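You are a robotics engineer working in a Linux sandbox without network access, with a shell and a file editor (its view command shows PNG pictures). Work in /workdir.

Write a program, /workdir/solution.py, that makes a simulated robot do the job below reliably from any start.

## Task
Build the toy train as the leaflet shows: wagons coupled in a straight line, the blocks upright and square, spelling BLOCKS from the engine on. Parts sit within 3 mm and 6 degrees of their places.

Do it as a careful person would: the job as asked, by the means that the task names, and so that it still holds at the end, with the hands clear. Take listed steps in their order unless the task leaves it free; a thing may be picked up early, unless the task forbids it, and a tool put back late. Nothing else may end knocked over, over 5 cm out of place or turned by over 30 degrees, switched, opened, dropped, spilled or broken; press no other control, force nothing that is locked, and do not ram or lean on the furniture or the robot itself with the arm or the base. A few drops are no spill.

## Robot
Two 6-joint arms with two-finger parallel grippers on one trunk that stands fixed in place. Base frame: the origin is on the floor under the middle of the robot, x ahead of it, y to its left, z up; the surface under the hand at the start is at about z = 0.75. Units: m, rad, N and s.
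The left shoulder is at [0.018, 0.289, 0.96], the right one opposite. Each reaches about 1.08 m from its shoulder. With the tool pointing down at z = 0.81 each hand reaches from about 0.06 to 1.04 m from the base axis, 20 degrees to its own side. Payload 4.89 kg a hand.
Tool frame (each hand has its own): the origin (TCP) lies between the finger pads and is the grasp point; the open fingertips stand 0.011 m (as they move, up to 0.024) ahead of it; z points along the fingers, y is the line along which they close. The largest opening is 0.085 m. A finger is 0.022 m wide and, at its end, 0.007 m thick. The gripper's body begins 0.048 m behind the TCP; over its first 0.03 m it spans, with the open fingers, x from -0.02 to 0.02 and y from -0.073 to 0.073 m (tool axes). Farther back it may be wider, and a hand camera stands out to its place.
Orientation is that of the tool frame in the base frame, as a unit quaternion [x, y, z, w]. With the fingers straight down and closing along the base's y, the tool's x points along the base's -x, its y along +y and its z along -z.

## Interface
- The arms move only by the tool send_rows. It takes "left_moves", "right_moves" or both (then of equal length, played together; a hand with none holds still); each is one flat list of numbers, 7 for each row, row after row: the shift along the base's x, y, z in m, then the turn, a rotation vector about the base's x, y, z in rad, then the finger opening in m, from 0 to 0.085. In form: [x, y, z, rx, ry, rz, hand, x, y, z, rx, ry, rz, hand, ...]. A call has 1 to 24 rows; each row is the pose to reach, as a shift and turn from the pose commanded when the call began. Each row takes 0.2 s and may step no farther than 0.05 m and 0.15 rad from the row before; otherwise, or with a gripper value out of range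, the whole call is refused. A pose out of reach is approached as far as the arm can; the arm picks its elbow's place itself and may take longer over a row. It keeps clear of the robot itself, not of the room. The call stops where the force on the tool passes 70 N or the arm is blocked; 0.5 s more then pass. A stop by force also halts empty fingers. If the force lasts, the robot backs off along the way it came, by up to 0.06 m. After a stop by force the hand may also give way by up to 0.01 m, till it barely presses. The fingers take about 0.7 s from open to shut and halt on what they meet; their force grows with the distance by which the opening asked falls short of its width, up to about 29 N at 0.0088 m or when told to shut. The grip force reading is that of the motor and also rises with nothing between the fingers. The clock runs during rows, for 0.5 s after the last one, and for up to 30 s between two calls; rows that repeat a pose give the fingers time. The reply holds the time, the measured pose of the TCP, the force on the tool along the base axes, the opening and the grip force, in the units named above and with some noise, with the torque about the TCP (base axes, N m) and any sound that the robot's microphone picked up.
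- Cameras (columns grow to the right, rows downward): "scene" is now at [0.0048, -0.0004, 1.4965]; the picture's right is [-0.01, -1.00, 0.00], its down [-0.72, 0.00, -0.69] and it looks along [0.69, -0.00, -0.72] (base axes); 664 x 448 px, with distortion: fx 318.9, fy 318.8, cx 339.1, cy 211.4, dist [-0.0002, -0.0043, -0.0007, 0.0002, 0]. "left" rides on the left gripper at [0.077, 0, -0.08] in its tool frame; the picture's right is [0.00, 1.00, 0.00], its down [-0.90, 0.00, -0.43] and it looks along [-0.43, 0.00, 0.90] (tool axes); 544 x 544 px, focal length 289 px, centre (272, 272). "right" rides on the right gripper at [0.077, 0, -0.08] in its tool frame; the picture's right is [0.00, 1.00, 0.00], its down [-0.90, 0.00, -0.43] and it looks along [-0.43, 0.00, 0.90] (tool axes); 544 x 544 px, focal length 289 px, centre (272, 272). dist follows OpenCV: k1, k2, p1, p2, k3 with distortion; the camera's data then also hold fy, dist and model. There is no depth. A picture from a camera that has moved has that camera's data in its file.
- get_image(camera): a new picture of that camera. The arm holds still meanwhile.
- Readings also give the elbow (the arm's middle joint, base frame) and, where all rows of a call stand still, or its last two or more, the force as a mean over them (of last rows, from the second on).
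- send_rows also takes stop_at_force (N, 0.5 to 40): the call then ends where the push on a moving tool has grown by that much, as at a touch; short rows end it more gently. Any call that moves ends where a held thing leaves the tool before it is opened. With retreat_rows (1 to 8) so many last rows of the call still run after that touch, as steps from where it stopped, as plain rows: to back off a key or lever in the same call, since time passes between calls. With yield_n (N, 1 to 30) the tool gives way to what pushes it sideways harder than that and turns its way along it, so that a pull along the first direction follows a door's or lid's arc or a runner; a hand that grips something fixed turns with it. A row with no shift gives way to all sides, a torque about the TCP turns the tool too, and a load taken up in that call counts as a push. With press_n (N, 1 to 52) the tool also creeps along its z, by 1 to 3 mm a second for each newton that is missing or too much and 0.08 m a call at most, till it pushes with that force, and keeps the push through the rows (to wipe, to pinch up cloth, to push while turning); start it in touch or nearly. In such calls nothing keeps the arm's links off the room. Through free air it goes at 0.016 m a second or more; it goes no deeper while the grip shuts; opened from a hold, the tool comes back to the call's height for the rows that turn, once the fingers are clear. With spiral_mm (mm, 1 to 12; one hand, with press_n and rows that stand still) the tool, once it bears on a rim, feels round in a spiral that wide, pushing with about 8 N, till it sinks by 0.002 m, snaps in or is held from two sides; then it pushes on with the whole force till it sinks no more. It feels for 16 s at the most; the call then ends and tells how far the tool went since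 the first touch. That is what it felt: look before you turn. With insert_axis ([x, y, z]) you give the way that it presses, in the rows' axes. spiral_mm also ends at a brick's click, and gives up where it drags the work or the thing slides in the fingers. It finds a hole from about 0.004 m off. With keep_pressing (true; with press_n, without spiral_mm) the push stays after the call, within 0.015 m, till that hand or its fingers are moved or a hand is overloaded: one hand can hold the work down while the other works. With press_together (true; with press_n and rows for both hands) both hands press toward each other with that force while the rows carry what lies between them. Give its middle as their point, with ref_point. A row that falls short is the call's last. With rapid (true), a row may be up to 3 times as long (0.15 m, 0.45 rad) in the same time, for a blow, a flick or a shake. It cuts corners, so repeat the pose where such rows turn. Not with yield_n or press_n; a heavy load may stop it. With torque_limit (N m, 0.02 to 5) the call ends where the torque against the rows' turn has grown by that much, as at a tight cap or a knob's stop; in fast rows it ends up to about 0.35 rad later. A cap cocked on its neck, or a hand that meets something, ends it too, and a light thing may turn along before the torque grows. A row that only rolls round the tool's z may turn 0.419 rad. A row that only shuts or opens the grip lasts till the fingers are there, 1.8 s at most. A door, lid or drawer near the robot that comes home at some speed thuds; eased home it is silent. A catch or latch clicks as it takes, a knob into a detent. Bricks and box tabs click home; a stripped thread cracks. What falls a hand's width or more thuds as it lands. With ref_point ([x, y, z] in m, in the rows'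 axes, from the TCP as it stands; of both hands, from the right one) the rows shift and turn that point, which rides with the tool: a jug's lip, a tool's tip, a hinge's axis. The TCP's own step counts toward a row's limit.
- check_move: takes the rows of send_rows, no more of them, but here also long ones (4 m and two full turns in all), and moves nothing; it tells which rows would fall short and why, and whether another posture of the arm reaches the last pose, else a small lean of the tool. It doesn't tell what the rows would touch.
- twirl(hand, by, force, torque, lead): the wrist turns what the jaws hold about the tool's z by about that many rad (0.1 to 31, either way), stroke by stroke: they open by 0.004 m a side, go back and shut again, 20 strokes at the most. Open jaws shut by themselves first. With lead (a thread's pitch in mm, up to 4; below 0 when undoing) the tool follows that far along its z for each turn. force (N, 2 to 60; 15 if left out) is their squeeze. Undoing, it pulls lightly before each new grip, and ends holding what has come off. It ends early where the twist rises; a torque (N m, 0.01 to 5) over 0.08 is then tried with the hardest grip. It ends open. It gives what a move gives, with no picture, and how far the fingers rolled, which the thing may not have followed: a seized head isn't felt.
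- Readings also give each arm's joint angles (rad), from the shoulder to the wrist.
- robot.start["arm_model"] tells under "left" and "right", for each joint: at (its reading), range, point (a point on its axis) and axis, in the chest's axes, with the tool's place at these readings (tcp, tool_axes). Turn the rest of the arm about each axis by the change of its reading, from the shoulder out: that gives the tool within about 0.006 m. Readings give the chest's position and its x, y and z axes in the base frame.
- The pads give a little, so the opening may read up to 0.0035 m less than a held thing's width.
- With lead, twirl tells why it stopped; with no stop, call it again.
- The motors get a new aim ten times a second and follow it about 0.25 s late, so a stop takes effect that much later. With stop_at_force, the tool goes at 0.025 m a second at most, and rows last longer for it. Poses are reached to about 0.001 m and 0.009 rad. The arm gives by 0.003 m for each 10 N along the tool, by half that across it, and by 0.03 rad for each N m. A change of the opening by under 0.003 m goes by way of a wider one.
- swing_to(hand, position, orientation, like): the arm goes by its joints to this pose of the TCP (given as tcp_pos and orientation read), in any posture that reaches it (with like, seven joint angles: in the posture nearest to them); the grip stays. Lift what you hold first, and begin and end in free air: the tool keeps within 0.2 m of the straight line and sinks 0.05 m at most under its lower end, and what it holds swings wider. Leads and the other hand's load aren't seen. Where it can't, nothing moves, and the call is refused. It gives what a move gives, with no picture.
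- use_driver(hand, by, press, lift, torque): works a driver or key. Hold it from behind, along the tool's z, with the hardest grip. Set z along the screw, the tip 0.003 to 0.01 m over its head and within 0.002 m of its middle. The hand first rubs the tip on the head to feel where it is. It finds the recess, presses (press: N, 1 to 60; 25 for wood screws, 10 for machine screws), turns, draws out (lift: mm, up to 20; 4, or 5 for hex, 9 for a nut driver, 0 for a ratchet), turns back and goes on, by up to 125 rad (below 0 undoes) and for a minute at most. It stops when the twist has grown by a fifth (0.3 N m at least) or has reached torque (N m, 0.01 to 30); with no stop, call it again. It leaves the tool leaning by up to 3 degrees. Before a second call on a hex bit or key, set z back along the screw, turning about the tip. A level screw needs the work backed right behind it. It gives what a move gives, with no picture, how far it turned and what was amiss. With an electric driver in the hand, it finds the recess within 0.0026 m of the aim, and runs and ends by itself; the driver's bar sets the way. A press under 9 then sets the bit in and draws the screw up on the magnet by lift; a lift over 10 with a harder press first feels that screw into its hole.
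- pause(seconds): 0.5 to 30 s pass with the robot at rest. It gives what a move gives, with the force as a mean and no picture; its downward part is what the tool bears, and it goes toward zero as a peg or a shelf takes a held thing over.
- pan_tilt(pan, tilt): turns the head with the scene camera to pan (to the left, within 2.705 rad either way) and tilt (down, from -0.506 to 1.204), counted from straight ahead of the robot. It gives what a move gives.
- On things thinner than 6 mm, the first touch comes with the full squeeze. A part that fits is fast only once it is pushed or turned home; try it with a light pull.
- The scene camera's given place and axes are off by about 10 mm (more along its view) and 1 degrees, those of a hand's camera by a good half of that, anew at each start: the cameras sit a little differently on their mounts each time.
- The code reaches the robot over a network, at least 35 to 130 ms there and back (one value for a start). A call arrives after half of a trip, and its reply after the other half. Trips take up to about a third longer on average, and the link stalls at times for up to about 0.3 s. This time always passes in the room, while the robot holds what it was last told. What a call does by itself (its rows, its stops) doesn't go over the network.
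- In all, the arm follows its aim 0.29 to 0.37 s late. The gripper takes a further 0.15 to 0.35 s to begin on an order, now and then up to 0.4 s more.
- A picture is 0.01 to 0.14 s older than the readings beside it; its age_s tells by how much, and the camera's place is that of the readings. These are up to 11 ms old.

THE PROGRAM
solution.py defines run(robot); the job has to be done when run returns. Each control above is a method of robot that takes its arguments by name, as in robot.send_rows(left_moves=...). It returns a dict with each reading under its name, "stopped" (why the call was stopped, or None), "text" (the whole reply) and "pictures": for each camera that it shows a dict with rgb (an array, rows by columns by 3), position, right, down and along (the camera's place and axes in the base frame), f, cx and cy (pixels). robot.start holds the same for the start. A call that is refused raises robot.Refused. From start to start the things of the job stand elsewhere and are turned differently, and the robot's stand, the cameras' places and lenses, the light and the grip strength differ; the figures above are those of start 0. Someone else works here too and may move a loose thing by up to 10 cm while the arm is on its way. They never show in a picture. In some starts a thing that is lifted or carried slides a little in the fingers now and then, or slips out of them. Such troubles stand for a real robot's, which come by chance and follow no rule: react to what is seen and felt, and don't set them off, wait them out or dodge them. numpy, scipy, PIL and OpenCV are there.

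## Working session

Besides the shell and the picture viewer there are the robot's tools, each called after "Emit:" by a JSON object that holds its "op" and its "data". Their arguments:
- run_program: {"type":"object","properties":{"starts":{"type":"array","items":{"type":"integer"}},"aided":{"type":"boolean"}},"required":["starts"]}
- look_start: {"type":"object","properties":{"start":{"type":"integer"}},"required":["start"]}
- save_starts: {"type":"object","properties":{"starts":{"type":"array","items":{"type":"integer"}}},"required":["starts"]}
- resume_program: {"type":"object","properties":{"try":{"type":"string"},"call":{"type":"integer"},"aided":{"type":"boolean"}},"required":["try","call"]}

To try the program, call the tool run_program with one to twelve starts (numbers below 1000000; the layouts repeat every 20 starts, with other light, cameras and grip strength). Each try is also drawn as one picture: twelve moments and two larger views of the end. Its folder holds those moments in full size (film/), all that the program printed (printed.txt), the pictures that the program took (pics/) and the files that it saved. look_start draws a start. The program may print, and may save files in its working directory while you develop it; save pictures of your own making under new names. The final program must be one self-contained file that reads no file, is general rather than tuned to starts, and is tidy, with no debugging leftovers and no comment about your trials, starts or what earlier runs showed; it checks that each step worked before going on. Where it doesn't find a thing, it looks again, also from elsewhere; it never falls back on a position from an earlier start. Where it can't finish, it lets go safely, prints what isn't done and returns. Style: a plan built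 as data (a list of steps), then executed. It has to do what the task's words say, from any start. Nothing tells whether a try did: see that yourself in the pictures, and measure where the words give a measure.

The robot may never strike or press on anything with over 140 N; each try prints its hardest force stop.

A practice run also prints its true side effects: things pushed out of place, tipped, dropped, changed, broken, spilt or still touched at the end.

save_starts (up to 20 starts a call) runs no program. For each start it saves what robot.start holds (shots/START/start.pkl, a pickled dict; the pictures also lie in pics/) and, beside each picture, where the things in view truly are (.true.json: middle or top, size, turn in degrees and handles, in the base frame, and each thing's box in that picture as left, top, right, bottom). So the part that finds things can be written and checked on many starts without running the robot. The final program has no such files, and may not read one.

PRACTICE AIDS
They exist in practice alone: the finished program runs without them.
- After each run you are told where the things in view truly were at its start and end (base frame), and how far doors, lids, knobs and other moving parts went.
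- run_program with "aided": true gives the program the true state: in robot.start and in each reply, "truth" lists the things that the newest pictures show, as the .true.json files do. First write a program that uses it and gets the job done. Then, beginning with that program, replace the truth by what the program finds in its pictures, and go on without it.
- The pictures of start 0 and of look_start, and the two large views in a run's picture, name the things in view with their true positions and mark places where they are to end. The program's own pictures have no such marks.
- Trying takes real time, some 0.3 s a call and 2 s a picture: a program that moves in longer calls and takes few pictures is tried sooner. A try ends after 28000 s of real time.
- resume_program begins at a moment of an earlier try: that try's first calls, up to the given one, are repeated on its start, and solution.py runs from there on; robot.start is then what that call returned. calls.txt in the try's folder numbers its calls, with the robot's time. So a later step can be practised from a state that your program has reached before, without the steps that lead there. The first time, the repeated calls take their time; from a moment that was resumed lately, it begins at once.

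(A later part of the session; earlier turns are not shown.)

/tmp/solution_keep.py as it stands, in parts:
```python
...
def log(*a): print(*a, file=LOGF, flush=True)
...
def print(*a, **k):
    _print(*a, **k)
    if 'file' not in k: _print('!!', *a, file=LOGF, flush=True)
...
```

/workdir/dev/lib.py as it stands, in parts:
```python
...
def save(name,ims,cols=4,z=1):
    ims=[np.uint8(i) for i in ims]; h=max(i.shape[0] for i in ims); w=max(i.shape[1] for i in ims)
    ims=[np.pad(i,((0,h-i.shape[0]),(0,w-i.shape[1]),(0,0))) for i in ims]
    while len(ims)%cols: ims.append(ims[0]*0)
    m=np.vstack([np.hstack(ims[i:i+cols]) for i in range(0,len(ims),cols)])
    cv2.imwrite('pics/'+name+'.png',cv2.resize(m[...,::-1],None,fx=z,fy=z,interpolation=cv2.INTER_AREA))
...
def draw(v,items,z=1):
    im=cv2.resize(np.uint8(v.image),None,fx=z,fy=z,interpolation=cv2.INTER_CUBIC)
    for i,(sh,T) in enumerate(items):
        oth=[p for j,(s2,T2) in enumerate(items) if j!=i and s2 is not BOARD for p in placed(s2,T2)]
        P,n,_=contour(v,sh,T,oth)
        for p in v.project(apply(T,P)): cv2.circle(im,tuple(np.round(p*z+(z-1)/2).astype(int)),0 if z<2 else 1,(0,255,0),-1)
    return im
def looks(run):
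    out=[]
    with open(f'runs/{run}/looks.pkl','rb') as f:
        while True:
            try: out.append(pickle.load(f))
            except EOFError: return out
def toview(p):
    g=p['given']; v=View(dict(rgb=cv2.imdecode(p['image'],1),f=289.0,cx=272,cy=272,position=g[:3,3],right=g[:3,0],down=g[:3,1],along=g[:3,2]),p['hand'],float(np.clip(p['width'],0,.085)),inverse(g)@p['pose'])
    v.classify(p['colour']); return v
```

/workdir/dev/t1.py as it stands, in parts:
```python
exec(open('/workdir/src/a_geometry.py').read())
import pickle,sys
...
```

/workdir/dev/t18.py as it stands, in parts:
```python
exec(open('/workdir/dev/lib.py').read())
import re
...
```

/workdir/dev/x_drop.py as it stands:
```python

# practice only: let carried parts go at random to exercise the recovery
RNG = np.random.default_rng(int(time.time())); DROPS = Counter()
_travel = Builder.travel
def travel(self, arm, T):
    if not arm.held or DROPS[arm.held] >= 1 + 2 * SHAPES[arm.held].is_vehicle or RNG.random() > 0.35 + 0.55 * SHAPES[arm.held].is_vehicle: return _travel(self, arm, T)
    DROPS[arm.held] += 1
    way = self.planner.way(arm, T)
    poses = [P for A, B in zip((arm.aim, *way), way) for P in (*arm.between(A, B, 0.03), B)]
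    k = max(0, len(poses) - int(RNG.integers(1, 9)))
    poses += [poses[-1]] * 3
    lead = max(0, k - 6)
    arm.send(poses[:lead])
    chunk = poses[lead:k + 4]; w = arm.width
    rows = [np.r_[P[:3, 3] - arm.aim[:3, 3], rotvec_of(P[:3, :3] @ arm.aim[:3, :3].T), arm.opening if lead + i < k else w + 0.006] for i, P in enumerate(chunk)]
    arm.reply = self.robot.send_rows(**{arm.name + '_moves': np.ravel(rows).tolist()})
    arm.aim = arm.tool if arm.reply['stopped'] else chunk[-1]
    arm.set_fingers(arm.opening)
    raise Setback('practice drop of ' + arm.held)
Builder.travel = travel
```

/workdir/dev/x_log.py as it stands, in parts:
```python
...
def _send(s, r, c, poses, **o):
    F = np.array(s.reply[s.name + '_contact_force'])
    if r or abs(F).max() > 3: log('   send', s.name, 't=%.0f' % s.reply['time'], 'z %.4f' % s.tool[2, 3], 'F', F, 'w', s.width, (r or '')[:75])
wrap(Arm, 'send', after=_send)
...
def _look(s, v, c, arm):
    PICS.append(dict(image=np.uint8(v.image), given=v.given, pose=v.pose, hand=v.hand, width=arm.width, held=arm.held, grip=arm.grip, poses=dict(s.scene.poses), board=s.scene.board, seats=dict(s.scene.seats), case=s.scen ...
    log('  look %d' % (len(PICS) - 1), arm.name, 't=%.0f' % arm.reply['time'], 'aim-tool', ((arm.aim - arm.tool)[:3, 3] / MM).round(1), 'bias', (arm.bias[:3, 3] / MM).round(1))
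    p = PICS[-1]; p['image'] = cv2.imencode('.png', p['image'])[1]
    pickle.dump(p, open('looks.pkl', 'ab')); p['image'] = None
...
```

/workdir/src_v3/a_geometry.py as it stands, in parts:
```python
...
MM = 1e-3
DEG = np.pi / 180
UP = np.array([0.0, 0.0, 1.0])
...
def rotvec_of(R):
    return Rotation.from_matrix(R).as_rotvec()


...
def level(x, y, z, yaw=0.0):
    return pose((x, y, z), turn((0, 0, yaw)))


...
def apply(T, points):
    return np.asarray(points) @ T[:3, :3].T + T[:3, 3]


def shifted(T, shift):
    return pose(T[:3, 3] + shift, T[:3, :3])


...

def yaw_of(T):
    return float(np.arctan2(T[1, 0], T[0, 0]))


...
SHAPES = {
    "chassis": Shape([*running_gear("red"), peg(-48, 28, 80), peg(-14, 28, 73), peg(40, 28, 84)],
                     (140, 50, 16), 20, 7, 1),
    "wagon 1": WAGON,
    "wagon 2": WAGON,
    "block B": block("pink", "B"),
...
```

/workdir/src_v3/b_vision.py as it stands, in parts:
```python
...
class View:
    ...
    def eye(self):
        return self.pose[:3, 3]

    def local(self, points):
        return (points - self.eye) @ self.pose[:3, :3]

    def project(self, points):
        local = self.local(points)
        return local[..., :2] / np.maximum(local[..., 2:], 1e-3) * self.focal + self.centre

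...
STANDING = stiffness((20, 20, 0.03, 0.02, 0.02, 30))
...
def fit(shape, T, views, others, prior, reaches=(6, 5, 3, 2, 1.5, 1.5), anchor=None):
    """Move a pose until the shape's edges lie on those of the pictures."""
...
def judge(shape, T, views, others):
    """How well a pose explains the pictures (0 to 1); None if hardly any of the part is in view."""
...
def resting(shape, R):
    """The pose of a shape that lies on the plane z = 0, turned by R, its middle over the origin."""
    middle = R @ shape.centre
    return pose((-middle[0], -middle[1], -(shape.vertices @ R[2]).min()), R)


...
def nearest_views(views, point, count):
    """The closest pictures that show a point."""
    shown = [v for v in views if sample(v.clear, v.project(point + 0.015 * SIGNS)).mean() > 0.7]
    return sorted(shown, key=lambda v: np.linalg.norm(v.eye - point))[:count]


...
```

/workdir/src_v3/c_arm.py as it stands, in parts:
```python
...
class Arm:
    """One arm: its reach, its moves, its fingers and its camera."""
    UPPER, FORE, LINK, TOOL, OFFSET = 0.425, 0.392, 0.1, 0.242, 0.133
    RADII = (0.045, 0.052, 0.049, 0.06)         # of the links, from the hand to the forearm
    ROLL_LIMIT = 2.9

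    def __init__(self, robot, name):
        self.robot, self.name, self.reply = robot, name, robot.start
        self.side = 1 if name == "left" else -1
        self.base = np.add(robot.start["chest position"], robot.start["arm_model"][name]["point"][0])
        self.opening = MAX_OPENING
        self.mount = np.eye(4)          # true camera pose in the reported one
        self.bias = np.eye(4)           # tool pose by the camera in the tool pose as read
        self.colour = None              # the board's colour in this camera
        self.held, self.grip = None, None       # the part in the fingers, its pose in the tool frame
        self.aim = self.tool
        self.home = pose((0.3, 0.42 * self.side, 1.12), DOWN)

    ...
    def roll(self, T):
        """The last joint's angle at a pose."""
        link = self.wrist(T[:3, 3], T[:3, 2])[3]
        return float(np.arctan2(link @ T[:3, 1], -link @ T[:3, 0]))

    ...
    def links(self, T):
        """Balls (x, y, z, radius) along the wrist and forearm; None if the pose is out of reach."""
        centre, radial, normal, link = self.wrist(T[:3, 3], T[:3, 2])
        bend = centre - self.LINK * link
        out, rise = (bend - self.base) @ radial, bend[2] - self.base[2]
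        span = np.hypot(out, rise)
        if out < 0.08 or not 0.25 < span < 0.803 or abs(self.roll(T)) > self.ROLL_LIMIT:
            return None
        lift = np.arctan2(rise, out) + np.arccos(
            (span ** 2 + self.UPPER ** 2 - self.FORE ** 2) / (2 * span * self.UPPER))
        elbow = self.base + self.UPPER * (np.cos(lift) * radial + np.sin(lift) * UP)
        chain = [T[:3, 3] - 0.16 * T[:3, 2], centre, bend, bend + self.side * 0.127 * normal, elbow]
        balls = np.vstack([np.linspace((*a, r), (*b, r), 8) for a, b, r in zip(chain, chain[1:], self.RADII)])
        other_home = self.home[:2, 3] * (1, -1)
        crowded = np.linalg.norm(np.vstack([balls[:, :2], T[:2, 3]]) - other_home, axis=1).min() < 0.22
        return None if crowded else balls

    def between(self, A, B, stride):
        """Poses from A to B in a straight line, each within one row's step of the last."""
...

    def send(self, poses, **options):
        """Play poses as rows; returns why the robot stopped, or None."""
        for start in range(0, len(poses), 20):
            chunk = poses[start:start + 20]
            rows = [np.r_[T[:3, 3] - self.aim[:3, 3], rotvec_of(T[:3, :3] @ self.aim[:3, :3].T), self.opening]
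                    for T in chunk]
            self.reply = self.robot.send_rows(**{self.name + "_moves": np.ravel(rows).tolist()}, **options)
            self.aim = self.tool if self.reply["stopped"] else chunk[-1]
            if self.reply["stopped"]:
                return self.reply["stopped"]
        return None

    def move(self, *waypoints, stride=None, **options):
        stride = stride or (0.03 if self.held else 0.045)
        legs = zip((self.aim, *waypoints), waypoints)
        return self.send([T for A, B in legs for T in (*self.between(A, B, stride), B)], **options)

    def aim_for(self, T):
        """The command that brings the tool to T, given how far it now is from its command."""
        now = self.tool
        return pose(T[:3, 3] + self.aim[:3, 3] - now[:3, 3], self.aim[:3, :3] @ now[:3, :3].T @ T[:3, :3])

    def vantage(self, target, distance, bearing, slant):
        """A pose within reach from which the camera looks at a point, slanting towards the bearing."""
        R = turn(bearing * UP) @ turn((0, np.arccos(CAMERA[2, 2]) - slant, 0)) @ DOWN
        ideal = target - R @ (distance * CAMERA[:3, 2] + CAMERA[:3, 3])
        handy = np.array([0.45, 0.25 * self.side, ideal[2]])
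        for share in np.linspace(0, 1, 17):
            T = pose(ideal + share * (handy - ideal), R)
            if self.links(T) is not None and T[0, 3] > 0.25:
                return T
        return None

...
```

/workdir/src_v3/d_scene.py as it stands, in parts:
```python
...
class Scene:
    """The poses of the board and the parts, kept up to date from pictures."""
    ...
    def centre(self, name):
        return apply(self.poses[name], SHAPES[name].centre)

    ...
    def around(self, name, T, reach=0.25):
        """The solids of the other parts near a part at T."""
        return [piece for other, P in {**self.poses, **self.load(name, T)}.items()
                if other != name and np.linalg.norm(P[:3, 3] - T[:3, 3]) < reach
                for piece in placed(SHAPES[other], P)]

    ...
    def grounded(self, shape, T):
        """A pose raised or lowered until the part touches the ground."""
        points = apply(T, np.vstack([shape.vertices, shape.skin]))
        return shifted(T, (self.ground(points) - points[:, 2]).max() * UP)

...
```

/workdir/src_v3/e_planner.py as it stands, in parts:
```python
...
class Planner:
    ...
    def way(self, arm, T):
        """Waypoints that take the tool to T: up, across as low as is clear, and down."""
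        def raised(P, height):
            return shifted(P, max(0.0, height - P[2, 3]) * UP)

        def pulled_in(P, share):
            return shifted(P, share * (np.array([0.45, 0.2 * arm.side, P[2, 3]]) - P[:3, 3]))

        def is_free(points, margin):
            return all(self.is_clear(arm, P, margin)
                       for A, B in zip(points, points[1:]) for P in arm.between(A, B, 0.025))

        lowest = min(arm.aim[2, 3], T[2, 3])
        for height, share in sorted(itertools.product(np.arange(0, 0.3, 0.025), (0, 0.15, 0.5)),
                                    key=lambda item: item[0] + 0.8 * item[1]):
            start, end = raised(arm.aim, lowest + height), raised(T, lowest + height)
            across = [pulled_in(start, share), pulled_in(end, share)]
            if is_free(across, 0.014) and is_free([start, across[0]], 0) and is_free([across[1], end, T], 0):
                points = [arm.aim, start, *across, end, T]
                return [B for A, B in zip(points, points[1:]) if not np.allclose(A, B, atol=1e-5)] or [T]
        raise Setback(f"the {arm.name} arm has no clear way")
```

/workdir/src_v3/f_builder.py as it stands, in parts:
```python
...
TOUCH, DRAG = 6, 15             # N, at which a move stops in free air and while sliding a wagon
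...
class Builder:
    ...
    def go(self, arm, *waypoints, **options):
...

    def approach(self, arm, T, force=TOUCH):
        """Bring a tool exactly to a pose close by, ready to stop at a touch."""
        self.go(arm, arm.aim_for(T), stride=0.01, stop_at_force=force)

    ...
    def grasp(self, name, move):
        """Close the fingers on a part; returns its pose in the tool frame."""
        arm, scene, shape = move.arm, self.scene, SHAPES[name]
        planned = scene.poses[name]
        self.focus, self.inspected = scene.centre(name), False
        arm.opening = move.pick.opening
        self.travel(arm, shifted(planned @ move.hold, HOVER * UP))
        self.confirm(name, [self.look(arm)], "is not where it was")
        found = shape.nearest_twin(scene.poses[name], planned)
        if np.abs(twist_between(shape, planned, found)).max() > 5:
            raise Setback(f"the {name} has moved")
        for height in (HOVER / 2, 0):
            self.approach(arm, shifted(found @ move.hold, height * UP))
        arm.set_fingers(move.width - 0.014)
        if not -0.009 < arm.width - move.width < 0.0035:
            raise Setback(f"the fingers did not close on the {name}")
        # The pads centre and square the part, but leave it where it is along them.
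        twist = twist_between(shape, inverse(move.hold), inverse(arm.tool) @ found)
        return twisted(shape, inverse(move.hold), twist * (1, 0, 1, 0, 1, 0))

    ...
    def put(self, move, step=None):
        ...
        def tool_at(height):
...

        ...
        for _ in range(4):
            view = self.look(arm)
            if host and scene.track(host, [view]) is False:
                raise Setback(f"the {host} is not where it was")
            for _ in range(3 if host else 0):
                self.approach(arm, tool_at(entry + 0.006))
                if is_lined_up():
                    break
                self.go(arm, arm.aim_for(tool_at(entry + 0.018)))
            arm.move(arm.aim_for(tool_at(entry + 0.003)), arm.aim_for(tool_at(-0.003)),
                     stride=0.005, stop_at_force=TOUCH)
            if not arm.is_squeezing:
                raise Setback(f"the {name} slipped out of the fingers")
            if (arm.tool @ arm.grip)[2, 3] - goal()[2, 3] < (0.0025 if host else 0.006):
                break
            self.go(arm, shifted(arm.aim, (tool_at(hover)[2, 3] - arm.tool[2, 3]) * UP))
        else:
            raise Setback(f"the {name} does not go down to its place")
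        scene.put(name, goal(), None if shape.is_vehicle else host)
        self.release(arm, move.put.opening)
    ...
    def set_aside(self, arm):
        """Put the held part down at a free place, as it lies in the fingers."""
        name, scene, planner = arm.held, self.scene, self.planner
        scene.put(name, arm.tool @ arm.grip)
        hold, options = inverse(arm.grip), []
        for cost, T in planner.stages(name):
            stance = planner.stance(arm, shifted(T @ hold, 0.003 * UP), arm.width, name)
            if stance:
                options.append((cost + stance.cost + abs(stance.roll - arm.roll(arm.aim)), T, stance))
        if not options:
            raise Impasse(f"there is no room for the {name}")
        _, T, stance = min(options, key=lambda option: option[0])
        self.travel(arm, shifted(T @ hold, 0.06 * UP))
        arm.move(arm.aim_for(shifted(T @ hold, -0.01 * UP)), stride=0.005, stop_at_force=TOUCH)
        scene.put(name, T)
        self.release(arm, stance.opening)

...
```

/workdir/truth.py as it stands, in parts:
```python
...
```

```bash
cd /workdir && python3 - <<'EOF'
import re,glob,numpy as np
v=[]
for f in glob.glob('runs/01[0-4]_*/log.txt'):
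    if '117' in f: continue
    for m in re.finditer(r'aim-tool \[([^\]]*)\]',open(f).read()): v.append(np.linalg.norm([float(x) for x in m.group(1).split()]))
print(len(v),np.percentile(v,(50,90,99,99.9,100)), np.sort(v)[-8:].round(1))
EOF
python3 - <<'EOF'
p='/workdir/src/c_arm.py'; s=open(p).read()
s=s.replace("""    ROLL_LIMIT = 2.9
""","""    ROLL_LIMIT, BEND_LIMIT, SWING_LIMIT = 2.9, 0.9, 1.05
""")
s=s.replace("""        self.aim = self.tool
        self.home =""","""        self.missed = []                # poses that the arm was sent to and did not reach
        self.aim = self.tool
        self.home =""")
s=s.replace("""        if out < 0.08 or not 0.25 < span < 0.803 or abs(self.roll(T)) > self.ROLL_LIMIT:
            return None
""","""        if (out < 0.08 or not 0.25 < span < 0.803 or abs(self.roll(T)) > self.ROLL_LIMIT
                or self.side * T[:3, 2] @ normal > np.sin(self.BEND_LIMIT)
                or -self.side * np.arctan2(radial[1], radial[0]) > self.SWING_LIMIT
                or any(is_near(T, P, 0.03, 15 * DEG) for P in self.missed)):
            return None
""")
s=s.replace("""            self.aim = self.tool if self.reply["stopped"] else chunk[-1]
            if self.reply["stopped"]:
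                return self.reply["stopped"]
        return None
""","""            self.aim, stopped = chunk[-1], self.reply["stopped"]
            if not stopped and not is_near(self.aim, self.tool, 0.012, 5 * DEG):
                stopped = "fell short of its aim"
                self.missed += [] if self.resting else [self.aim]
            if stopped:
                self.aim = self.tool
                return stopped
        return None
""")
open(p,'w').write(s)
p='/workdir/src/a_geometry.py'; s=open(p).read()
s=s.replace('''def yaw_of(T):''','''def is_near(A, B, distance, angle):
    return (np.linalg.norm(A[:3, 3] - B[:3, 3]) < distance
            and np.sum(A[:3, :3] * B[:3, :3]) > 1 + 2 * np.cos(angle))


def yaw_of(T):''')
open(p,'w').write(s)
p='/workdir/src/e_planner.py'; s=open(p).read()
s=s.replace("""        lowest = min(arm.aim[2, 3], T[2, 3])
""","""        lowest, is_stranded = min(arm.aim[2, 3], T[2, 3]), arm.links(arm.aim) is None
""")
s=s.replace("""            if is_free(across, 0.014) and is_free([start, across[0]], 0) and is_free([across[1], end, T], 0):
""","""            if (is_free(across, 0.014) and is_free([across[1], end, T], 0)
                    and (is_stranded or is_free([start, across[0]], 0))):
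""")
open(p,'w').write(s)
EOF
sed -n 1,400p runs/014_start109/log.txt | sed -n 135,400p | grep -v -E "track (chassis|wagon|block|cab|boiler|roof|funnel).* True" | cut -c1-150 | grep -v "approach err"
```

```text
2636 [1.30384048 2.92659901 6.59029176 8.38578797 8.99944443] [7.5 7.6 7.7 7.8 8.2 8.7 9.  9. ]
   grip funnel [0.75, 0.75, 0.46] [-0.   0.  -0.  -0.1 -0.1  0. ] w 0.0266
  look 36 left t=258 aim-tool [ 0.2  1.  -0.9] bias [-0.7  0.1 -0.6]
   grip funnel [0.75, 0.74, 0.74] [ 0.4  0.  -0.7  0.1 -0.4  0. ] w 0.0266
  look 37 left t=261 aim-tool [0.  0.9 0.1] bias [-0.7  0.  -0.6]
   send left t=264 z 0.8534 F [-0.2 -0.9  1.6] w 0.0266 stopped in row 8 (left hand): the force on the tool changed by as much as w
   release; off [-0.6  0.8  0.2 -0.3 -0.4 -0.3]
   fingers 0.0460 -> 0.0463 [-0.6, -0.3, 0.4]
  look 38 left t=267 aim-tool [-0.  -0.9 -0.6] bias [-0.4  0.2 -0.5]
PICK dome left cost 2.0 arrives tilts 0 0 at [0.9271 0.2451 0.77  ]
  look 39 left t=273 aim-tool [-0.3  0.9  0.7] bias [-0.5 -0.6 -0.8]
   track dome True [0.91] [-0.   0.3 -0.  -0.   0.  -0. ] 1
   fingers 0.0099 -> 0.0089 [0.0, -1.2, -1.1]
!! mount dome: the fingers did not close on the dome
RECOVER {'thoroughly': False}
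  look 40 left t=283 aim-tool [-1.6  0.3 -1.7] bias [-0.1 -0.2 -0.8]
  look 41 left t=286 aim-tool [-0.9 -0.3 -0.3] bias [-0.1 -0.6 -1. ]
  look 42 left t=291 aim-tool [ 0.5  0.2 -0.9] bias [-0.9 -0.2 -0.5]
   track dome False [0.0, 0.0, 0.0] [0. 0. 0. 0. 0. 0.] 3
   find dome True 0s 2 0.91 ([0.9054, 0.3357, 0.7699], -1.2, [0.0, 0.0, 1.0])
PICK dome left cost 0.1 arrives tilts 0 0 at [0.9054 0.3357 0.7699]
  look 43 left t=295 aim-tool [-0.6  0.6 -0.5] bias [-0.3 -0.  -0.5]
   track dome True [0.92] [-0.   0.1 -0.  -0.   0.   0. ] 1
   fingers 0.0099 -> 0.0232 [0.5, 0.4, -0.1]
   grasped off [ 0.3  0.7 -0.  -0.1 -0.4 -0. ]
   grip dome [0.96] [-0.3 -0.   0.4 -0.  -0.   0. ] w 0.0232
  look 44 left t=303 aim-tool [-0.5 -0.4  0.1] bias [-0.5 -0.2 -0.7]
 PUT
   fingers 0.0099 -> 0.0093 [0.3, 0.5, 0.0]
!! mount dome: practice drop of dome
RECOVER {'thoroughly': False}
  look 45 left t=313 aim-tool [-0.3 -0.5  0.2] bias [-0.1 -0.8 -0.7]
  look 46 left t=316 aim-tool [-0.7 -0.3  0.1] bias [ 0.1 -0.4 -0.8]
  look 47 left t=321 aim-tool [-1.9 -0.8 -0.2] bias [-0.9 -0.2 -0.4]
   find dome True 7s 10 0.74 ([0.6889, 0.1909, 0.7728], -105.9, [0.18, -0.0, 0.98])
PICK dome left cost 0.5 arrives tilts 5 8 at [0.6889 0.1909 0.7728]
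  look 48 left t=331 aim-tool [-1.3  0.6 -0.1] bias [-0.6 -0.2 -0.7]
   track dome False [0.62, 0.47, 0.75] [0. 0. 0. 0. 0. 0.] 1
!! mount dome: the dome is not where it was
RECOVER {'thoroughly': True}
  look 49 left t=336 aim-tool [-0.7 -0.4 -0.4] bias [-0.3 -0.6 -0.6]
  look 50 left t=338 aim-tool [ 1.  -0.9 -0.4] bias [-0.6 -0.7 -0.3]
  look 51 left t=343 aim-tool [-1.4 -0.6 -0.4] bias [ 0.1 -0.5 -0.4]
  look 52 left t=349 aim-tool [-0.5 -0.1 -0.2] bias [-0.7  0.2 -0.7]
  look 53 left t=352 aim-tool [-0.7  0.6  0.9] bias [-0.1  0.5 -0.6]
  look 54 left t=359 aim-tool [-1.2  0.9  0.4] bias [-0.3 -0.7 -0.5]
  look 55 right t=365 aim-tool [2.9 0.3 1.6] bias [ 0.4 -0.3  0.7]
  look 56 right t=368 aim-tool [ 2.7 -1.1  1. ] bias [ 0.3 -0.2  0.5]
  look 57 right t=372 aim-tool [ 2.  -1.5  1.9] bias [-0.2 -0.5  0.5]
  look 58 right t=378 aim-tool [ 1.8 -1.4  1.1] bias [0.3 0.4 0.5]
  look 59 right t=382 aim-tool [ 0.2 -2.   2. ] bias [-0.  -0.1  1.3]
  look 60 right t=388 aim-tool [ 0.9 -1.4  0.5] bias [ 0.3 -0.3  1. ]
   find dome False 3s 16 0.69 ([0.6868, 0.1895, 0.771], 74.3, [1.0, -0.0, 0.0])
  look 61 left t=401 aim-tool [ 0.3 -2.8  0.1] bias [-0.3 -0.8 -0.3]
  look 62 left t=404 aim-tool [-1.2 -0.2  0.1] bias [ 0.3 -0.4 -0.4]
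  look 63 left t=409 aim-tool [-0.6  0.2 -0.4] bias [-0.7 -0.5 -0.3]
   track dome True [0.64, 0.64, 0.68] [ 0.1  0.1  0.  -0.   0.  -0. ] 3
PICK dome left cost 22.2 arrives tilts 30 60 at [0.6869 0.1896 0.771 ]
  look 64 left t=420 aim-tool [-0.6  0.3  0.4] bias [-0.4 -0.3 -0.7]
   track dome True [0.51, 0.17, 0.43] [-0.7  0.4  0.   0.  -0.   0.1] 1
   fingers 0.0100 -> 0.0226 [-0.2, 0.4, -0.9]
   grasped off [ 0.3 -0.6  0.8  0.1 -0.1  0.2]
   grip dome [0.35, 0.42, 0.34] [-0.7 -0.  -0.2 -0.   0.1 -0. ] w 0.0226
  look 65 left t=428 aim-tool [-0.9 -0.9 -1.5] bias [-0.2 -0.4 -0.6]
 PUT
   grip dome [0.4, 0.41, 0.26] [-0.  -0.1 -0.1 -0.  -0.  -0. ] w 0.0226
  look 66 left t=435 aim-tool [-0.6 -0.4 -0.1] bias [ 0.4  0.2 -0.6]
   track chassis None [None] [0. 0. 0. 0. 0. 0.] 1
   grip dome [0.4, 0.37, 0.24] [0.  0.1 0.1 0.  0.  0. ] w 0.0226
  look 67 left t=438 aim-tool [-0.4 -0.2  0.2] bias [ 0.6  0.1 -0.9]
   send left t=440 z 0.8553 F [ 0.1 -0.6  1.1] w 0.0226 stopped in row 5 (left hand): the force on the tool changed by as much as w
   grip dome [0.39, 0.38, 0.37] [-0.  -0.1 -0.  -0.  -0.   0. ] w 0.0226
  look 68 left t=442 aim-tool [ 0.  -0.8  1. ] bias [ 0.4  0.6 -0.8]
   track chassis None [None] [0. 0. 0. 0. 0. 0.] 1
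!! mount dome: the dome is not seen in the fingers
RECOVER {'thoroughly': False}
   send left t=453 z 0.7823 F [0.  0.4 0.7] w 0.0226 stopped in row 14 (left hand): the force on the tool changed by as much as 
   release; off [ 0.3 -0.1  2.   0.  -0.   0.2]
   fingers 0.0406 -> 0.0414 [0.4, 0.7, 0.4]
  look 69 left t=461 aim-tool [ 1.6 -0.2  0. ] bias [-0.4 -0.4 -0.7]
  look 70 left t=464 aim-tool [0.7 0.  0.6] bias [ 0.1 -0.7 -0.5]
  look 71 left t=468 aim-tool [ 0.7 -0.6  0.5] bias [-0.6 -0.3 -0.4]
   track block K None [None] [0. 0. 0. 0. 0. 0.] 1
   track dome True [0.71] [-0.2 -0.2 -0.  -0.  -0.   0. ] 3
PICK dome left cost 0.1 arrives tilts 0 0 at [0.7068 0.1845 0.7699]
  look 72 left t=473 aim-tool [ 0.6 -1.8  0.8] bias [-0.7  0.2 -0.8]
   track dome True [0.6, 0.61, 0.71] [-0.1 -0.2  0.  -0.   0.   0. ] 1
   fingers 0.0100 -> 0.0222 [-0.5, 0.0, 0.5]
   grasped off [ 0.9 -0.2 -0.1  0.   0.3 -0. ]
   grip dome [0.39, 0.49, 0.51] [-13.4  -0.4  13.4   0.    5.3   0. ] w 0.0222
  look 73 left t=481 aim-tool [ 2.4  1.2 -0.3] bias [-0.4  0.3 -0.7]
 PUT
   grip dome [0.51, 0.51, 0.51] [-0.2 -0.2  0.1 -0.   0.   0. ] w 0.0222
  look 74 left t=484 aim-tool [ 1.6 -0.2  2.1] bias [-0.5  0.4 -0.6]
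   grip dome [0.47, 0.48, 0.55] [ 0.  -0.3  0.3  0.1 -0.  -0. ] w 0.0222
  look 75 left t=487 aim-tool [ 0.9  0.2 -0.2] bias [-0.5  0.1 -0.7]
   send left t=489 z 0.8777 F [-0.2 -0.2  1.6] w 0.0222 stopped in row 4 (left hand): the force on the tool changed by as much as w
   grip dome [0.51, 0.57, 0.57] [-0.2  0.1 -0.1 -0.   0.   0. ] w 0.0222
  look 76 left t=490 aim-tool [-1.5 -0.7 -0.1] bias [-0.5  0.1 -0.6]
   grip dome [0.49, 0.55, 0.55] [ 0.3  0.   0.1  0.  -0.1  0. ] w 0.0222
  look 77 left t=493 aim-tool [-0.2 -1.3 -0.5] bias [-0.7  0.2 -0.7]
   grip dome [0.49, 0.54, 0.54] [-0.1 -0.2  0.   0.  -0.1 -0. ] w 0.0222
  look 78 left t=496 aim-tool [-0.3 -0.9 -0.3] bias [-0.6  0.1 -0.6]
   grip dome [0.47, 0.45, 0.45] [ 0.  -0.2  0.   0.  -0.1  0. ] w 0.0222
  look 79 left t=499 aim-tool [-0.7 -0.9  0.4] bias [-0.8  0.3 -0.4]
   send left t=502 z 0.8773 F [ 0.8  0.5 -0.4] w 0.0222 stopped in row 4 (left hand): the force on the tool changed by as much as w
   grip dome [0.56, 0.57, 0.57] [-0.1  0.2 -0.3 -0.   0.   0. ] w 0.0222
  look 80 left t=503 aim-tool [ 1.7 -0.6 -0.7] bias [-0.5  0.3 -0.8]
   grip dome [0.52, 0.54, 0.59] [ 0.3 -0.1  0.2  0.  -0.1  0. ] w 0.0222
  look 81 left t=506 aim-tool [ 1.8 -0.3 -1. ] bias [-0.3  0.4 -0.6]
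   send left t=508 z 0.8780 F [-0.2 -0.8  1.1] w 0.0222 stopped in row 3 (left hand): the force on the tool changed by as much as w
   grip dome [0.55, 0.56, 0.56] [-0.3  0.1 -0.2 -0.   0.   0. ] w 0.0222
  look 82 left t=509 aim-tool [-1.   0.3 -0.2] bias [-0.7  0.2 -0.7]
   grip dome [0.53, 0.54, 0.58] [ 0.3 -0.   0.1  0.  -0.1  0. ] w 0.0222
  look 83 left t=512 aim-tool [-0.5 -0.2 -0.7] bias [-0.8  0.3 -0.6]
   send left t=514 z 0.8780 F [ 0.1 -0.2  3. ] w 0.0222 stopped in row 4 (left hand): the force on the tool changed by as much as w
!! mount dome: the dome does not go down to its place
RECOVER {'thoroughly': False}
   release; off [-0.9 -0.7 -9.2 -0.1  0.2  0.2]
   fingers 0.0402 -> 0.0401 [-0.3, 0.3, 0.7]
  look 84 left t=528 aim-tool [-0.4  0.1  0.9] bias [-0.4 -0.4 -0.7]
  look 85 left t=532 aim-tool [ 0.2 -0.9  0.3] bias [-0.1 -0.6 -0.7]
  look 86 left t=536 aim-tool [ 0.4 -0.9  0.8] bias [-0.7 -0.2 -0.4]
   track block K None [None] [0. 0. 0. 0. 0. 0.] 1
   track block S None [None] [0. 0. 0. 0. 0. 0.] 1
   track dome False [0.02, 0.74, 0.76] [0. 0. 0. 0. 0. 0.] 3
   find dome True 1s 2 0.77 ([0.7062, 0.2025, 0.7699], 69.4, [0.0, -0.0, 1.0])
PICK dome left cost 0.1 arrives tilts 0 0 at [0.7062 0.2025 0.7699]
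  look 87 left t=541 aim-tool [ 0.9 -0.1  1.7] bias [-0.9  0.  -1. ]
   track dome True [0.62, 0.56, 0.68] [ 0.2 -0.1  0.  -0.   0.   0. ] 1
   fingers 0.0099 -> 0.0225 [0.0, 0.4, 0.7]
   grasped off [ 0.6 -0.6  1.1  0.2  0.  -0. ]
   grip dome [0.35, 0.46, 0.56] [-10.7  -0.4  10.1  -0.   26.4   0. ] w 0.0225
  look 88 left t=550 aim-tool [ 0.6 -1.3  0.5] bias [-0.3  0.1 -0.7]
 PUT
   grip dome [0.54, 0.56, 0.6] [-0.2 -0.2  0.   0.   0.1 -0. ] w 0.0225
  look 89 left t=552 aim-tool [-0.8 -0.4  0.9] bias [-0.7 -0.1 -0.6]
   send left t=555 z 0.8782 F [ 0.3 -0.7  0. ] w 0.0222 stopped in row 6 (left hand): the force on the tool changed by as much as w
!! mount dome: the left arm stopped in row 6 (left hand): the force on the tool changed by as much as was asked; the commanded pose now lies on the ro
RECOVER {'thoroughly': True}
   send left t=563 z 0.7864 F [-0.3 -0.4  0.1] w 0.0222 stopped in row 16 (left hand): the force on the tool changed by as much as 
   release; off [ 0.8  0.6 -3.9 -0.1 -0.2 -0. ]
   fingers 0.0402 -> 0.0400 [-0.1, -0.5, 0.4]
  look 90 left t=570 aim-tool [-0.1  0.  -0.7] bias [-0.  -0.7 -0.5]
  look 91 left t=573 aim-tool [-2.8 -2.  -0.1] bias [-0.5 -0.4 -0.4]
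  look 92 left t=577 aim-tool [0.1 0.7 0.2] bias [ 0.3 -0.5 -0.9]
  look 93 left t=583 aim-tool [-0.3 -0.1 -0.2] bias [-0.8  0.  -0.6]
  look 94 left t=586 aim-tool [-0.2 -0.6 -0.6] bias [ 0.1  0.3 -0.7]
  look 95 left t=593 aim-tool [-0.6  0.4  0.3] bias [ 0.  -0.5 -0.8]
  look 96 right t=600 aim-tool [ 0.7 -3.6 -0. ] bias [ 0.1 -0.2  1. ]
  look 97 right t=602 aim-tool [ 1.2 -3.9  0.3] bias [ 0.5 -0.5  0.3]
  look 98 right t=606 aim-tool [ 1.3 -4.7 -0.7] bias [-0.1 -0.2  0.6]
  look 99 right t=613 aim-tool [ 1.3 -4.5 -0.5] bias [0.2 0.2 0.5]
  look 100 right t=616 aim-tool [ 0.8 -3.4 -0.6] bias [-0.2  0.4  0.6]
  look 101 right t=622 aim-tool [ 0.7 -4.9 -1.1] bias [ 0.1 -0.4  0.5]
   track dome False [0.02, 0.71, 0.71] [0. 0. 0. 0. 0. 0.] 4
   find dome False 2s 2 0.7 ([0.713, 0.2019, 0.7699], 87.4, [0.0, 0.0, 1.0])
  look 102 left t=634 aim-tool [0.4 1.8 0.5] bias [-0.  -0.6 -0.9]
  look 103 left t=638 aim-tool [-0.7  0.2  0.7] bias [-0.  -0.5 -0.3]
  look 104 left t=642 aim-tool [-0.5  0.1 -0.1] bias [-0.6 -0.1 -0.5]
   track block K None [None] [0. 0. 0. 0. 0. 0.] 1
   track dome True [0.78] [ 0.1 -0.1  0.   0.  -0.  -0. ] 3
PICK dome left cost 0.1 arrives tilts 0 0 at [0.7131 0.2017 0.7699]
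  look 105 left t=647 aim-tool [-0.8 -0.   1.3] bias [-0.7  0.1 -0.3]
   track dome True [0.58, 0.51, 0.6] [-0.  -0.2  0.  -0.  -0.   0. ] 1
   fingers 0.0100 -> 0.0218 [-0.4, -1.0, 0.9]
   grasped off [-1.5  0.5 -0.5  0.  -0.4  0. ]
   grip dome [0.39, 0.49, 0.52] [-12.   -0.4  14.1   0.    5.9   0. ] w 0.0218
  look 106 left t=656 aim-tool [1.2 0.2 0.2] bias [-0.3  0.3 -0.7]
 PUT
```

```bash
cd /workdir && python3 - <<'EOF'
import re
p='/workdir/src/c_arm.py'; s=open(p).read()
a=s.index("    def send(self"); b=s.index("    def vantage(")
s=s[:a]+'''    def send(self, poses, **options):
        """Play poses as rows; returns why the arm stopped on the way, or None."""
        aim = self.tool
        for start in range(0, len(poses), 20):
            chunk = poses[start:start + 20]
            rows = [np.r_[T[:3, 3] - aim[:3, 3], rotvec_of(T[:3, :3] @ aim[:3, :3].T), self.opening]
                    for T in chunk]
            self.reply = self.robot.send_rows(**{self.name + "_moves": np.ravel(rows).tolist()}, **options)
            aim = chunk[-1]
            if self.reply["stopped"]:
                return self.reply["stopped"]
            if not is_near(aim, self.tool, 0.009, 4 * DEG):
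                self.missed += [] if aim is self.home else [aim]
                return "fell short of its aim"
        return None

    def move(self, *waypoints, stride=None, **options):
        stride = stride or (0.03 if self.held else 0.045)
        legs = zip((self.tool, *waypoints), waypoints)
        return self.send([T for A, B in legs for T in (*self.between(A, B, stride), B)], **options)

'''+s[b:]
s=s.replace("        self.aim = self.tool\n","").replace("self.aim","self.tool")
open(p,'w').write(s)
p='/workdir/src/e_planner.py'; s=open(p).read()
s=s.replace("arm.aim","arm.tool")
s=s.replace("""                points = [arm.tool, start, *across, end, T]
                return [B for A, B in zip(points, points[1:]) if not np.allclose(A, B, atol=1e-5)] or [T]
""","""                points = [start, *across, end]
                return [P for P, Q in zip(points, points[1:] + [T]) if not np.allclose(P, Q, atol=1e-5)] + [T]
""")
open(p,'w').write(s)
p='/workdir/src/f_builder.py'; s=open(p).read()
s=s.replace("self.go(arm, arm.aim_for(T), stride","self.go(arm, T, stride")
s=s.replace("self.go(arm, arm.aim_for(tool_at(entry + 0.018)))","self.go(arm, tool_at(entry + 0.018))")
s=s.replace("""            arm.move(arm.aim_for(tool_at(entry + 0.003)), arm.aim_for(tool_at(-0.003)),
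                     stride=0.005, stop_at_force=TOUCH)
""","""            arm.move(tool_at(entry + 0.003), tool_at(-0.003), stride=0.005, stop_at_force=TOUCH)
""")
s=s.replace("arm.move(arm.aim_for(shifted(T @ hold, -0.01 * UP)), stride","arm.move(shifted(T @ hold, -0.01 * UP), stride")
s=s.replace("arm.aim","arm.tool")
open(p,'w').write(s)
p='/workdir/dev/x_log.py'; s=open(p).read()
s=s.replace(""", 'aim-tool', ((arm.aim - arm.tool)[:3, 3] / MM).round(1), 'bias', (arm.bias[:3, 3] / MM).round(1))""",")")
s=s.replace("""    if r or abs(F).max() > 3: log('   send',""","""    e = np.linalg.norm((poses[-1] - s.tool)[:3, 3]) / MM
    if r or abs(F).max() > 3 or e > 5: log('   send', 'err %.1f' % e,""")
open(p,'w').write(s)
p='/workdir/dev/x_drop.py'; s=open(p).read()
s=s.replace("    arm.aim = arm.tool if arm.reply['stopped'] else chunk[-1]\n","").replace("arm.aim","arm.tool")
open(p,'w').write(s)
EOF
grep -n "aim" src/*.py | grep -v c_arm; grep -n "def way" -A32 src/e_planner.py | tail -14
export OMP_NUM_THREADS=1 OPENBLAS_NUM_THREADS=1; cat > dev/zoom.py <<'EOF'
exec(open('/workdir/dev/lib.py').read())
# zoom.py run part i j k : crops around a part (raw over overlay)
L=looks(sys.argv[1]); n=sys.argv[2].replace('_',' '); idx=[int(a) for a in sys.argv[3:]]; top=[];bot=[]
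for i in idx:
    p=L[i]; v=toview(p); T=next(q['poses'][n] for q in L[i:] if n in q['poses']); sh=SHAPES[n]
    c=apply(T,sh.centre); r=int(1.9*sh.radius*v.focal/v.local(c)[2]); u=v.project(c).round().astype(int); z=max(2,int(round(130/r)))
    for out,items in ((top,[]),(bot,[(SHAPES[m],P) for m,P in {**p['poses'],n:T}.items()])):
        im=np.pad(draw(v,items,z),((r*z,r*z),(r*z,r*z),(0,0)))[u[1]*z:(u[1]+2*r)*z,u[0]*z:(u[0]+2*r)*z]
        im=cv2.resize(im,(230,230),interpolation=cv2.INTER_AREA) if im.size else np.zeros((230,230,3),np.uint8); cv2.putText(im,str(i),(5,20),0,.6,(255,255,0),2); out.append(im)
ims=[]
for k in range(0,len(idx),7):
    pad=[top[0]*0]*(7-len(top[k:k+7])); ims+=top[k:k+7]+pad+bot[k:k+7]+pad
save('m',ims,7)
EOF
python3 dev/zoom.py 014_start109 dome 44 45 46 47 48 61 62 63 64 65 69 70 72 73
```

```text
256-        def is_free(points, margin):
257-            return all(self.is_clear(arm, P, margin)
258-                       for A, B in zip(points, points[1:]) for P in arm.between(A, B, 0.025))
259-
260-        lowest, is_stranded = min(arm.tool[2, 3], T[2, 3]), arm.links(arm.tool) is None
261-        for height, share in sorted(itertools.product(np.arange(0, 0.3, 0.025), (0, 0.15, 0.5)),
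262-                                    key=lambda item: item[0] + 0.8 * item[1]):
263-            start, end = raised(arm.tool, lowest + height), raised(T, lowest + height)
264-            across = [pulled_in(start, share), pulled_in(end, share)]
265-            if (is_free(across, 0.014) and is_free([across[1], end, T], 0)
266-                    and (is_stranded or is_free([start, across[0]], 0))):
267-                points = [start, *across, end]
268-                return [P for P, Q in zip(points, points[1:] + [T]) if not np.allclose(P, Q, atol=1e-5)] + [T]
269-        raise Setback(f"the {arm.name} arm has no clear way")
```

View /workdir/pics/m.png

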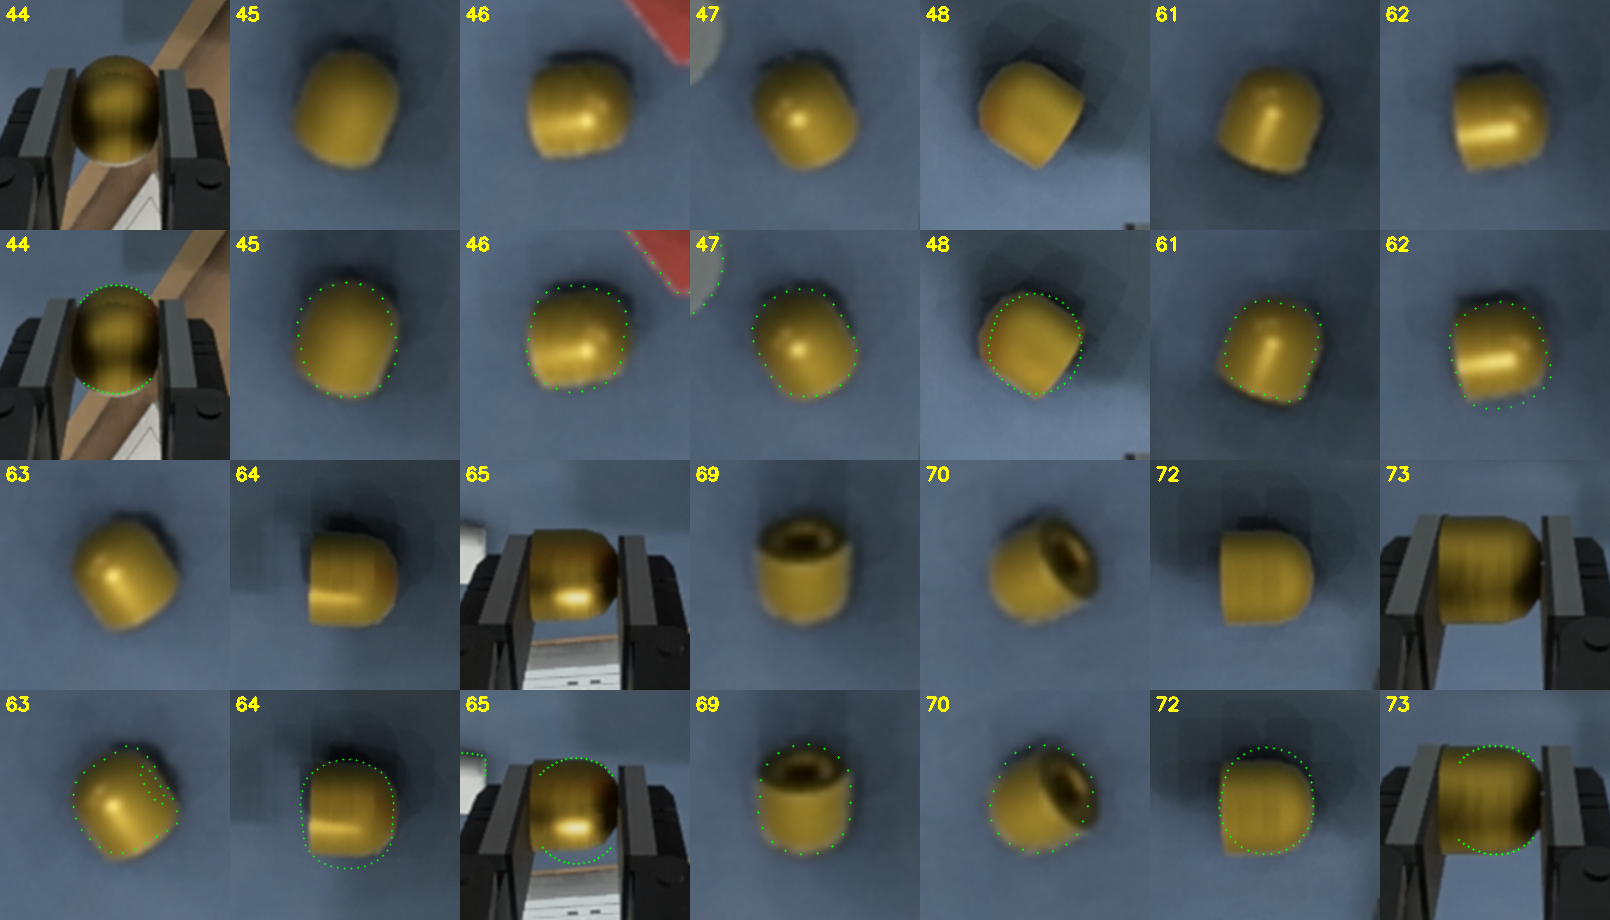

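```bash
cd /workdir && export OMP_NUM_THREADS=1 OPENBLAS_NUM_THREADS=1; cat > dev/t19.py <<'EOF'
exec(open('/workdir/dev/lib.py').read())
np.set_printoptions(suppress=True,linewidth=200,precision=2)
def att(sc,name,T,views):
    sh=SHAPES[name]; c=apply(T,sh.centre); out=[]; oth=sc.around(name,T)
    for R in (np.eye(3),*sh.rests):
        for yaw in np.arange(0,360 if abs(R[2,2])<.9 else 1,30)*DEG:
            P=sc.grounded(sh,level(*c,yaw)@resting(sh,R))
            P=fit(sh,P,views,oth,STANDING,(4,3,2,1.5)); out.append((round(judge(sh,P,views,oth) or 0,2),round(P[2,2]),round(np.arctan2(P[1,2],P[0,2])/DEG) if abs(P[2,2])<.9 else 0))
    return out
def go(run,name,idx,ref=None):
    L=LL.setdefault(run,None) or looks(run); LL[run]=L
    p=L[ref or idx[-1]+1]; sc=Scene(p['board']); sc.poses=dict(p['poses']); T=sc.poses[name]
    views=nearest_views([toview(L[i]) for i in idx],sc.centre(name),5)
    t=time.time(); o=att(sc,name,T,views); print(run,name,idx[:3],len(views),'up',o[0][0],'inv',o[-1][0],'lying',sorted(o[1:-1],reverse=True)[:3],'%.1fs'%(time.time()-t))
LL={}
r='014_start109'
for idx,ref in (([45,46,47],48),([48],48),(list(range(49,61)),61),([61,62,63],64),([64],64),([69,70,71],72),([72],72),([84,85,86],87),([87],87),([102,103,104],105),([105],105),([39],39),([40,41,42],43),([43],43),(list(range(12)),12)): go(r,'dome',idx,ref)
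for r in sorted(os.listdir('runs')):
    if r[:3] in('011','013'):
        LL={}
        for n in('dome','funnel'): go(r,n,list(range(12)),12)
EOF
timeout 550 python3 dev/t19.py
```

```text
014_start109 dome [45, 46, 47] 3 up 0.64 inv 0.58 lying [(0.94, 0, 163), (0.94, 0, 160), (0.65, 0, -112)] 1.7s
014_start109 dome [48] 1 up 0.44 inv 0.3 lying [(0.63, 0, -28), (0.61, 0, 68), (0.54, 0, -11)] 0.6s
014_start109 dome [49, 50, 51] 5 up 0.55 inv 0.55 lying [(0.9, 0, 163), (0.89, 0, 160), (0.65, 0, -114)] 2.4s
014_start109 dome [61, 62, 63] 3 up 0.6 inv 0.55 lying [(0.95, 0, 161), (0.95, 0, 159), (0.65, 0, -116)] 1.9s
014_start109 dome [64] 1 up 0.54 inv 0.31 lying [(0.9, 0, 163), (0.84, 0, 156), (0.6, 0, -25)] 0.7s
014_start109 dome [69, 70, 71] 3 up 0.72 inv 0.47 lying [(0.78, 0, 179), (0.76, 0, -166), (0.73, 0, 167)] 1.9s
014_start109 dome [72] 1 up 0.61 inv 0.37 lying [(0.93, 0, 2), (0.59, 0, 92), (0.57, 0, -92)] 0.7s
014_start109 dome [84, 85, 86] 3 up 0.74 inv 0.5 lying [(0.85, 0, -179), (0.78, 0, -169), (0.77, 0, 167)] 1.7s
014_start109 dome [87] 1 up 0.66 inv 0.36 lying [(0.9, 0, 3), (0.58, 0, 178), (0.54, 0, 63)] 0.7s
014_start109 dome [102, 103, 104] 3 up 0.78 inv 0.48 lying [(0.76, 0, 173), (0.73, 0, 159), (0.72, 0, -7)] 1.8s
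014_start109 dome [105] 1 up 0.59 inv 0.37 lying [(0.93, 0, -13), (0.93, 0, -15), (0.58, 0, 176)] 0.7s
014_start109 dome [39] 1 up 0.91 inv 0.51 lying [(0.61, 0, 86), (0.57, 0, -91), (0.56, 0, -60)] 0.5s
014_start109 dome [40, 41, 42] 3 up 0.89 inv 0.37 lying [(0.62, 0, 58), (0.6, 0, 80), (0.6, 0, 4)] 1.1s
014_start109 dome [43] 1 up 0.93 inv 0.36 lying [(0.64, 0, 25), (0.62, 0, -28), (0.6, 0, -153)] 0.4s
014_start109 dome [0, 1, 2] 5 up 0.26 inv 0.15 lying [(0.25, 0, 47), (0.24, 0, 28), (0.23, 0, 120)] 1.9s
011_start106 dome [0, 1, 2] 5 up 0.35 inv 0.23 lying [(0.3, 0, 64), (0.29, 0, -1), (0.27, 0, 90)] 1.7s
011_start106 funnel [0, 1, 2] 5 up 0.45 inv 0.38 lying [(0.34, 0, 62), (0.33, 0, 88), (0.32, 0, 119)] 2.3s
011_start108 dome [0, 1, 2] 5 up 0.06 inv 0.08 lying [(0.09, 0, 25), (0.08, 0, -29), (0.07, 0, 3)] 2.3s
011_start108 funnel [0, 1, 2] 5 up 0.16 inv 0.17 lying [(0.21, 0, 151), (0.21, 0, 89), (0.21, 0, -27)] 2.6s
011_start110 dome [0, 1, 2] 5 up 0.24 inv 0.21 lying [(0.24, 0, -95), (0.24, 0, -115), (0.23, 0, 175)] 2.4s
011_start110 funnel [0, 1, 2] 4 up 0.26 inv 0.31 lying [(0.29, 0, -148), (0.27, 0, -119), (0.26, 0, 87)] 2.1s
011_start111 dome [0, 1, 2] 5 up 0.4 inv 0.44 lying [(0.5, 0, 177), (0.49, 0, -118), (0.48, 0, 146)] 2.6s
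011_start111 funnel [0, 1, 2] 5 up 0.42 inv 0.28 lying [(0.28, 0, 121), (0.26, 0, 91), (0.26, 0, -122)] 2.7s
011_start113 dome [0, 1, 2] 5 up 0.36 inv 0.28 lying [(0.34, 0, 120), (0.33, 0, 91), (0.31, 0, 58)] 2.3s
011_start113 funnel [0, 1, 2] 5 up 0.26 inv 0.33 lying [(0.38, 0, -93), (0.32, 0, -118), (0.29, 0, 92)] 2.6s
011_start116 dome [0, 1, 2] 5 up 0.43 inv 0.3 lying [(0.41, 0, 153), (0.39, 0, 0), (0.38, 0, 178)] 2.7s
011_start116 funnel [0, 1, 2] 5 up 0.5 inv 0.36 lying [(0.3, 0, 90), (0.3, 0, 61), (0.28, 0, 123)] 2.9s
013_start102 dome [0, 1, 2] 5 up 0.47 inv 0.25 lying [(0.4, 0, 4), (0.38, 0, 94), (0.38, 0, 30)] 2.2s
013_start102 funnel [0, 1, 2] 5 up 0.47 inv 0.33 lying [(0.32, 0, 91), (0.31, 0, 119), (0.3, 0, 150)] 1.9s
013_start104 dome [0, 1, 2] 5 up 0.1 inv 0.11 lying [(0.13, 0, 20), (0.13, 0, 3), (0.12, 0, 70)] 1.7s
013_start104 funnel [0, 1, 2] 5 up 0.18 inv 0.17 lying [(0.25, 0, 59), (0.2, 0, 178), (0.19, 0, 85)] 2.5s
013_start112 dome [0, 1, 2] 5 up 0.26 inv 0.2 lying [(0.33, 0, 123), (0.31, 0, 65), (0.28, 0, -1)] 2.2s
013_start112 funnel [0, 1, 2] 5 up 0.24 inv 0.36 lying [(0.29, 0, 61), (0.27, 0, 115), (0.27, 0, 2)] 2.6s
013_start114 dome [0, 1, 2] 5 up 0.39 inv 0.29 lying [(0.38, 0, -30), (0.37, 0, -49), (0.37, 0, -100)] 2.3s
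013_start114 funnel [0, 1, 2] 5 up 0.35 inv 0.3 lying [(0.28, 0, 91), (0.26, 0, 65), (0.26, 0, -88)] 2.2s
013_start115 dome [0, 1, 2] 5 up 0.13 inv 0.11 lying [(0.14, 0, -5), (0.14, 0, -30), (0.13, 0, 59)] 1.4s
013_start115 funnel [0, 1, 2] 5 up 0.22 inv 0.22 lying [(0.25, 0, 94), (0.25, 0, -89), (0.24, 0, -122)] 2.2s
013_start136 dome [0, 1, 2] 5 up 0.16 inv 0.26 lying [(0.27, 0, -32), (0.27, 0, -120), (0.26, 0, 38)] 2.4s
013_start136 funnel [0, 1, 2] 5 up 0.2 inv 0.25 lying [(0.28, 0, 173), (0.28, 0, 149), (0.27, 0, -26)] 1.5s
```

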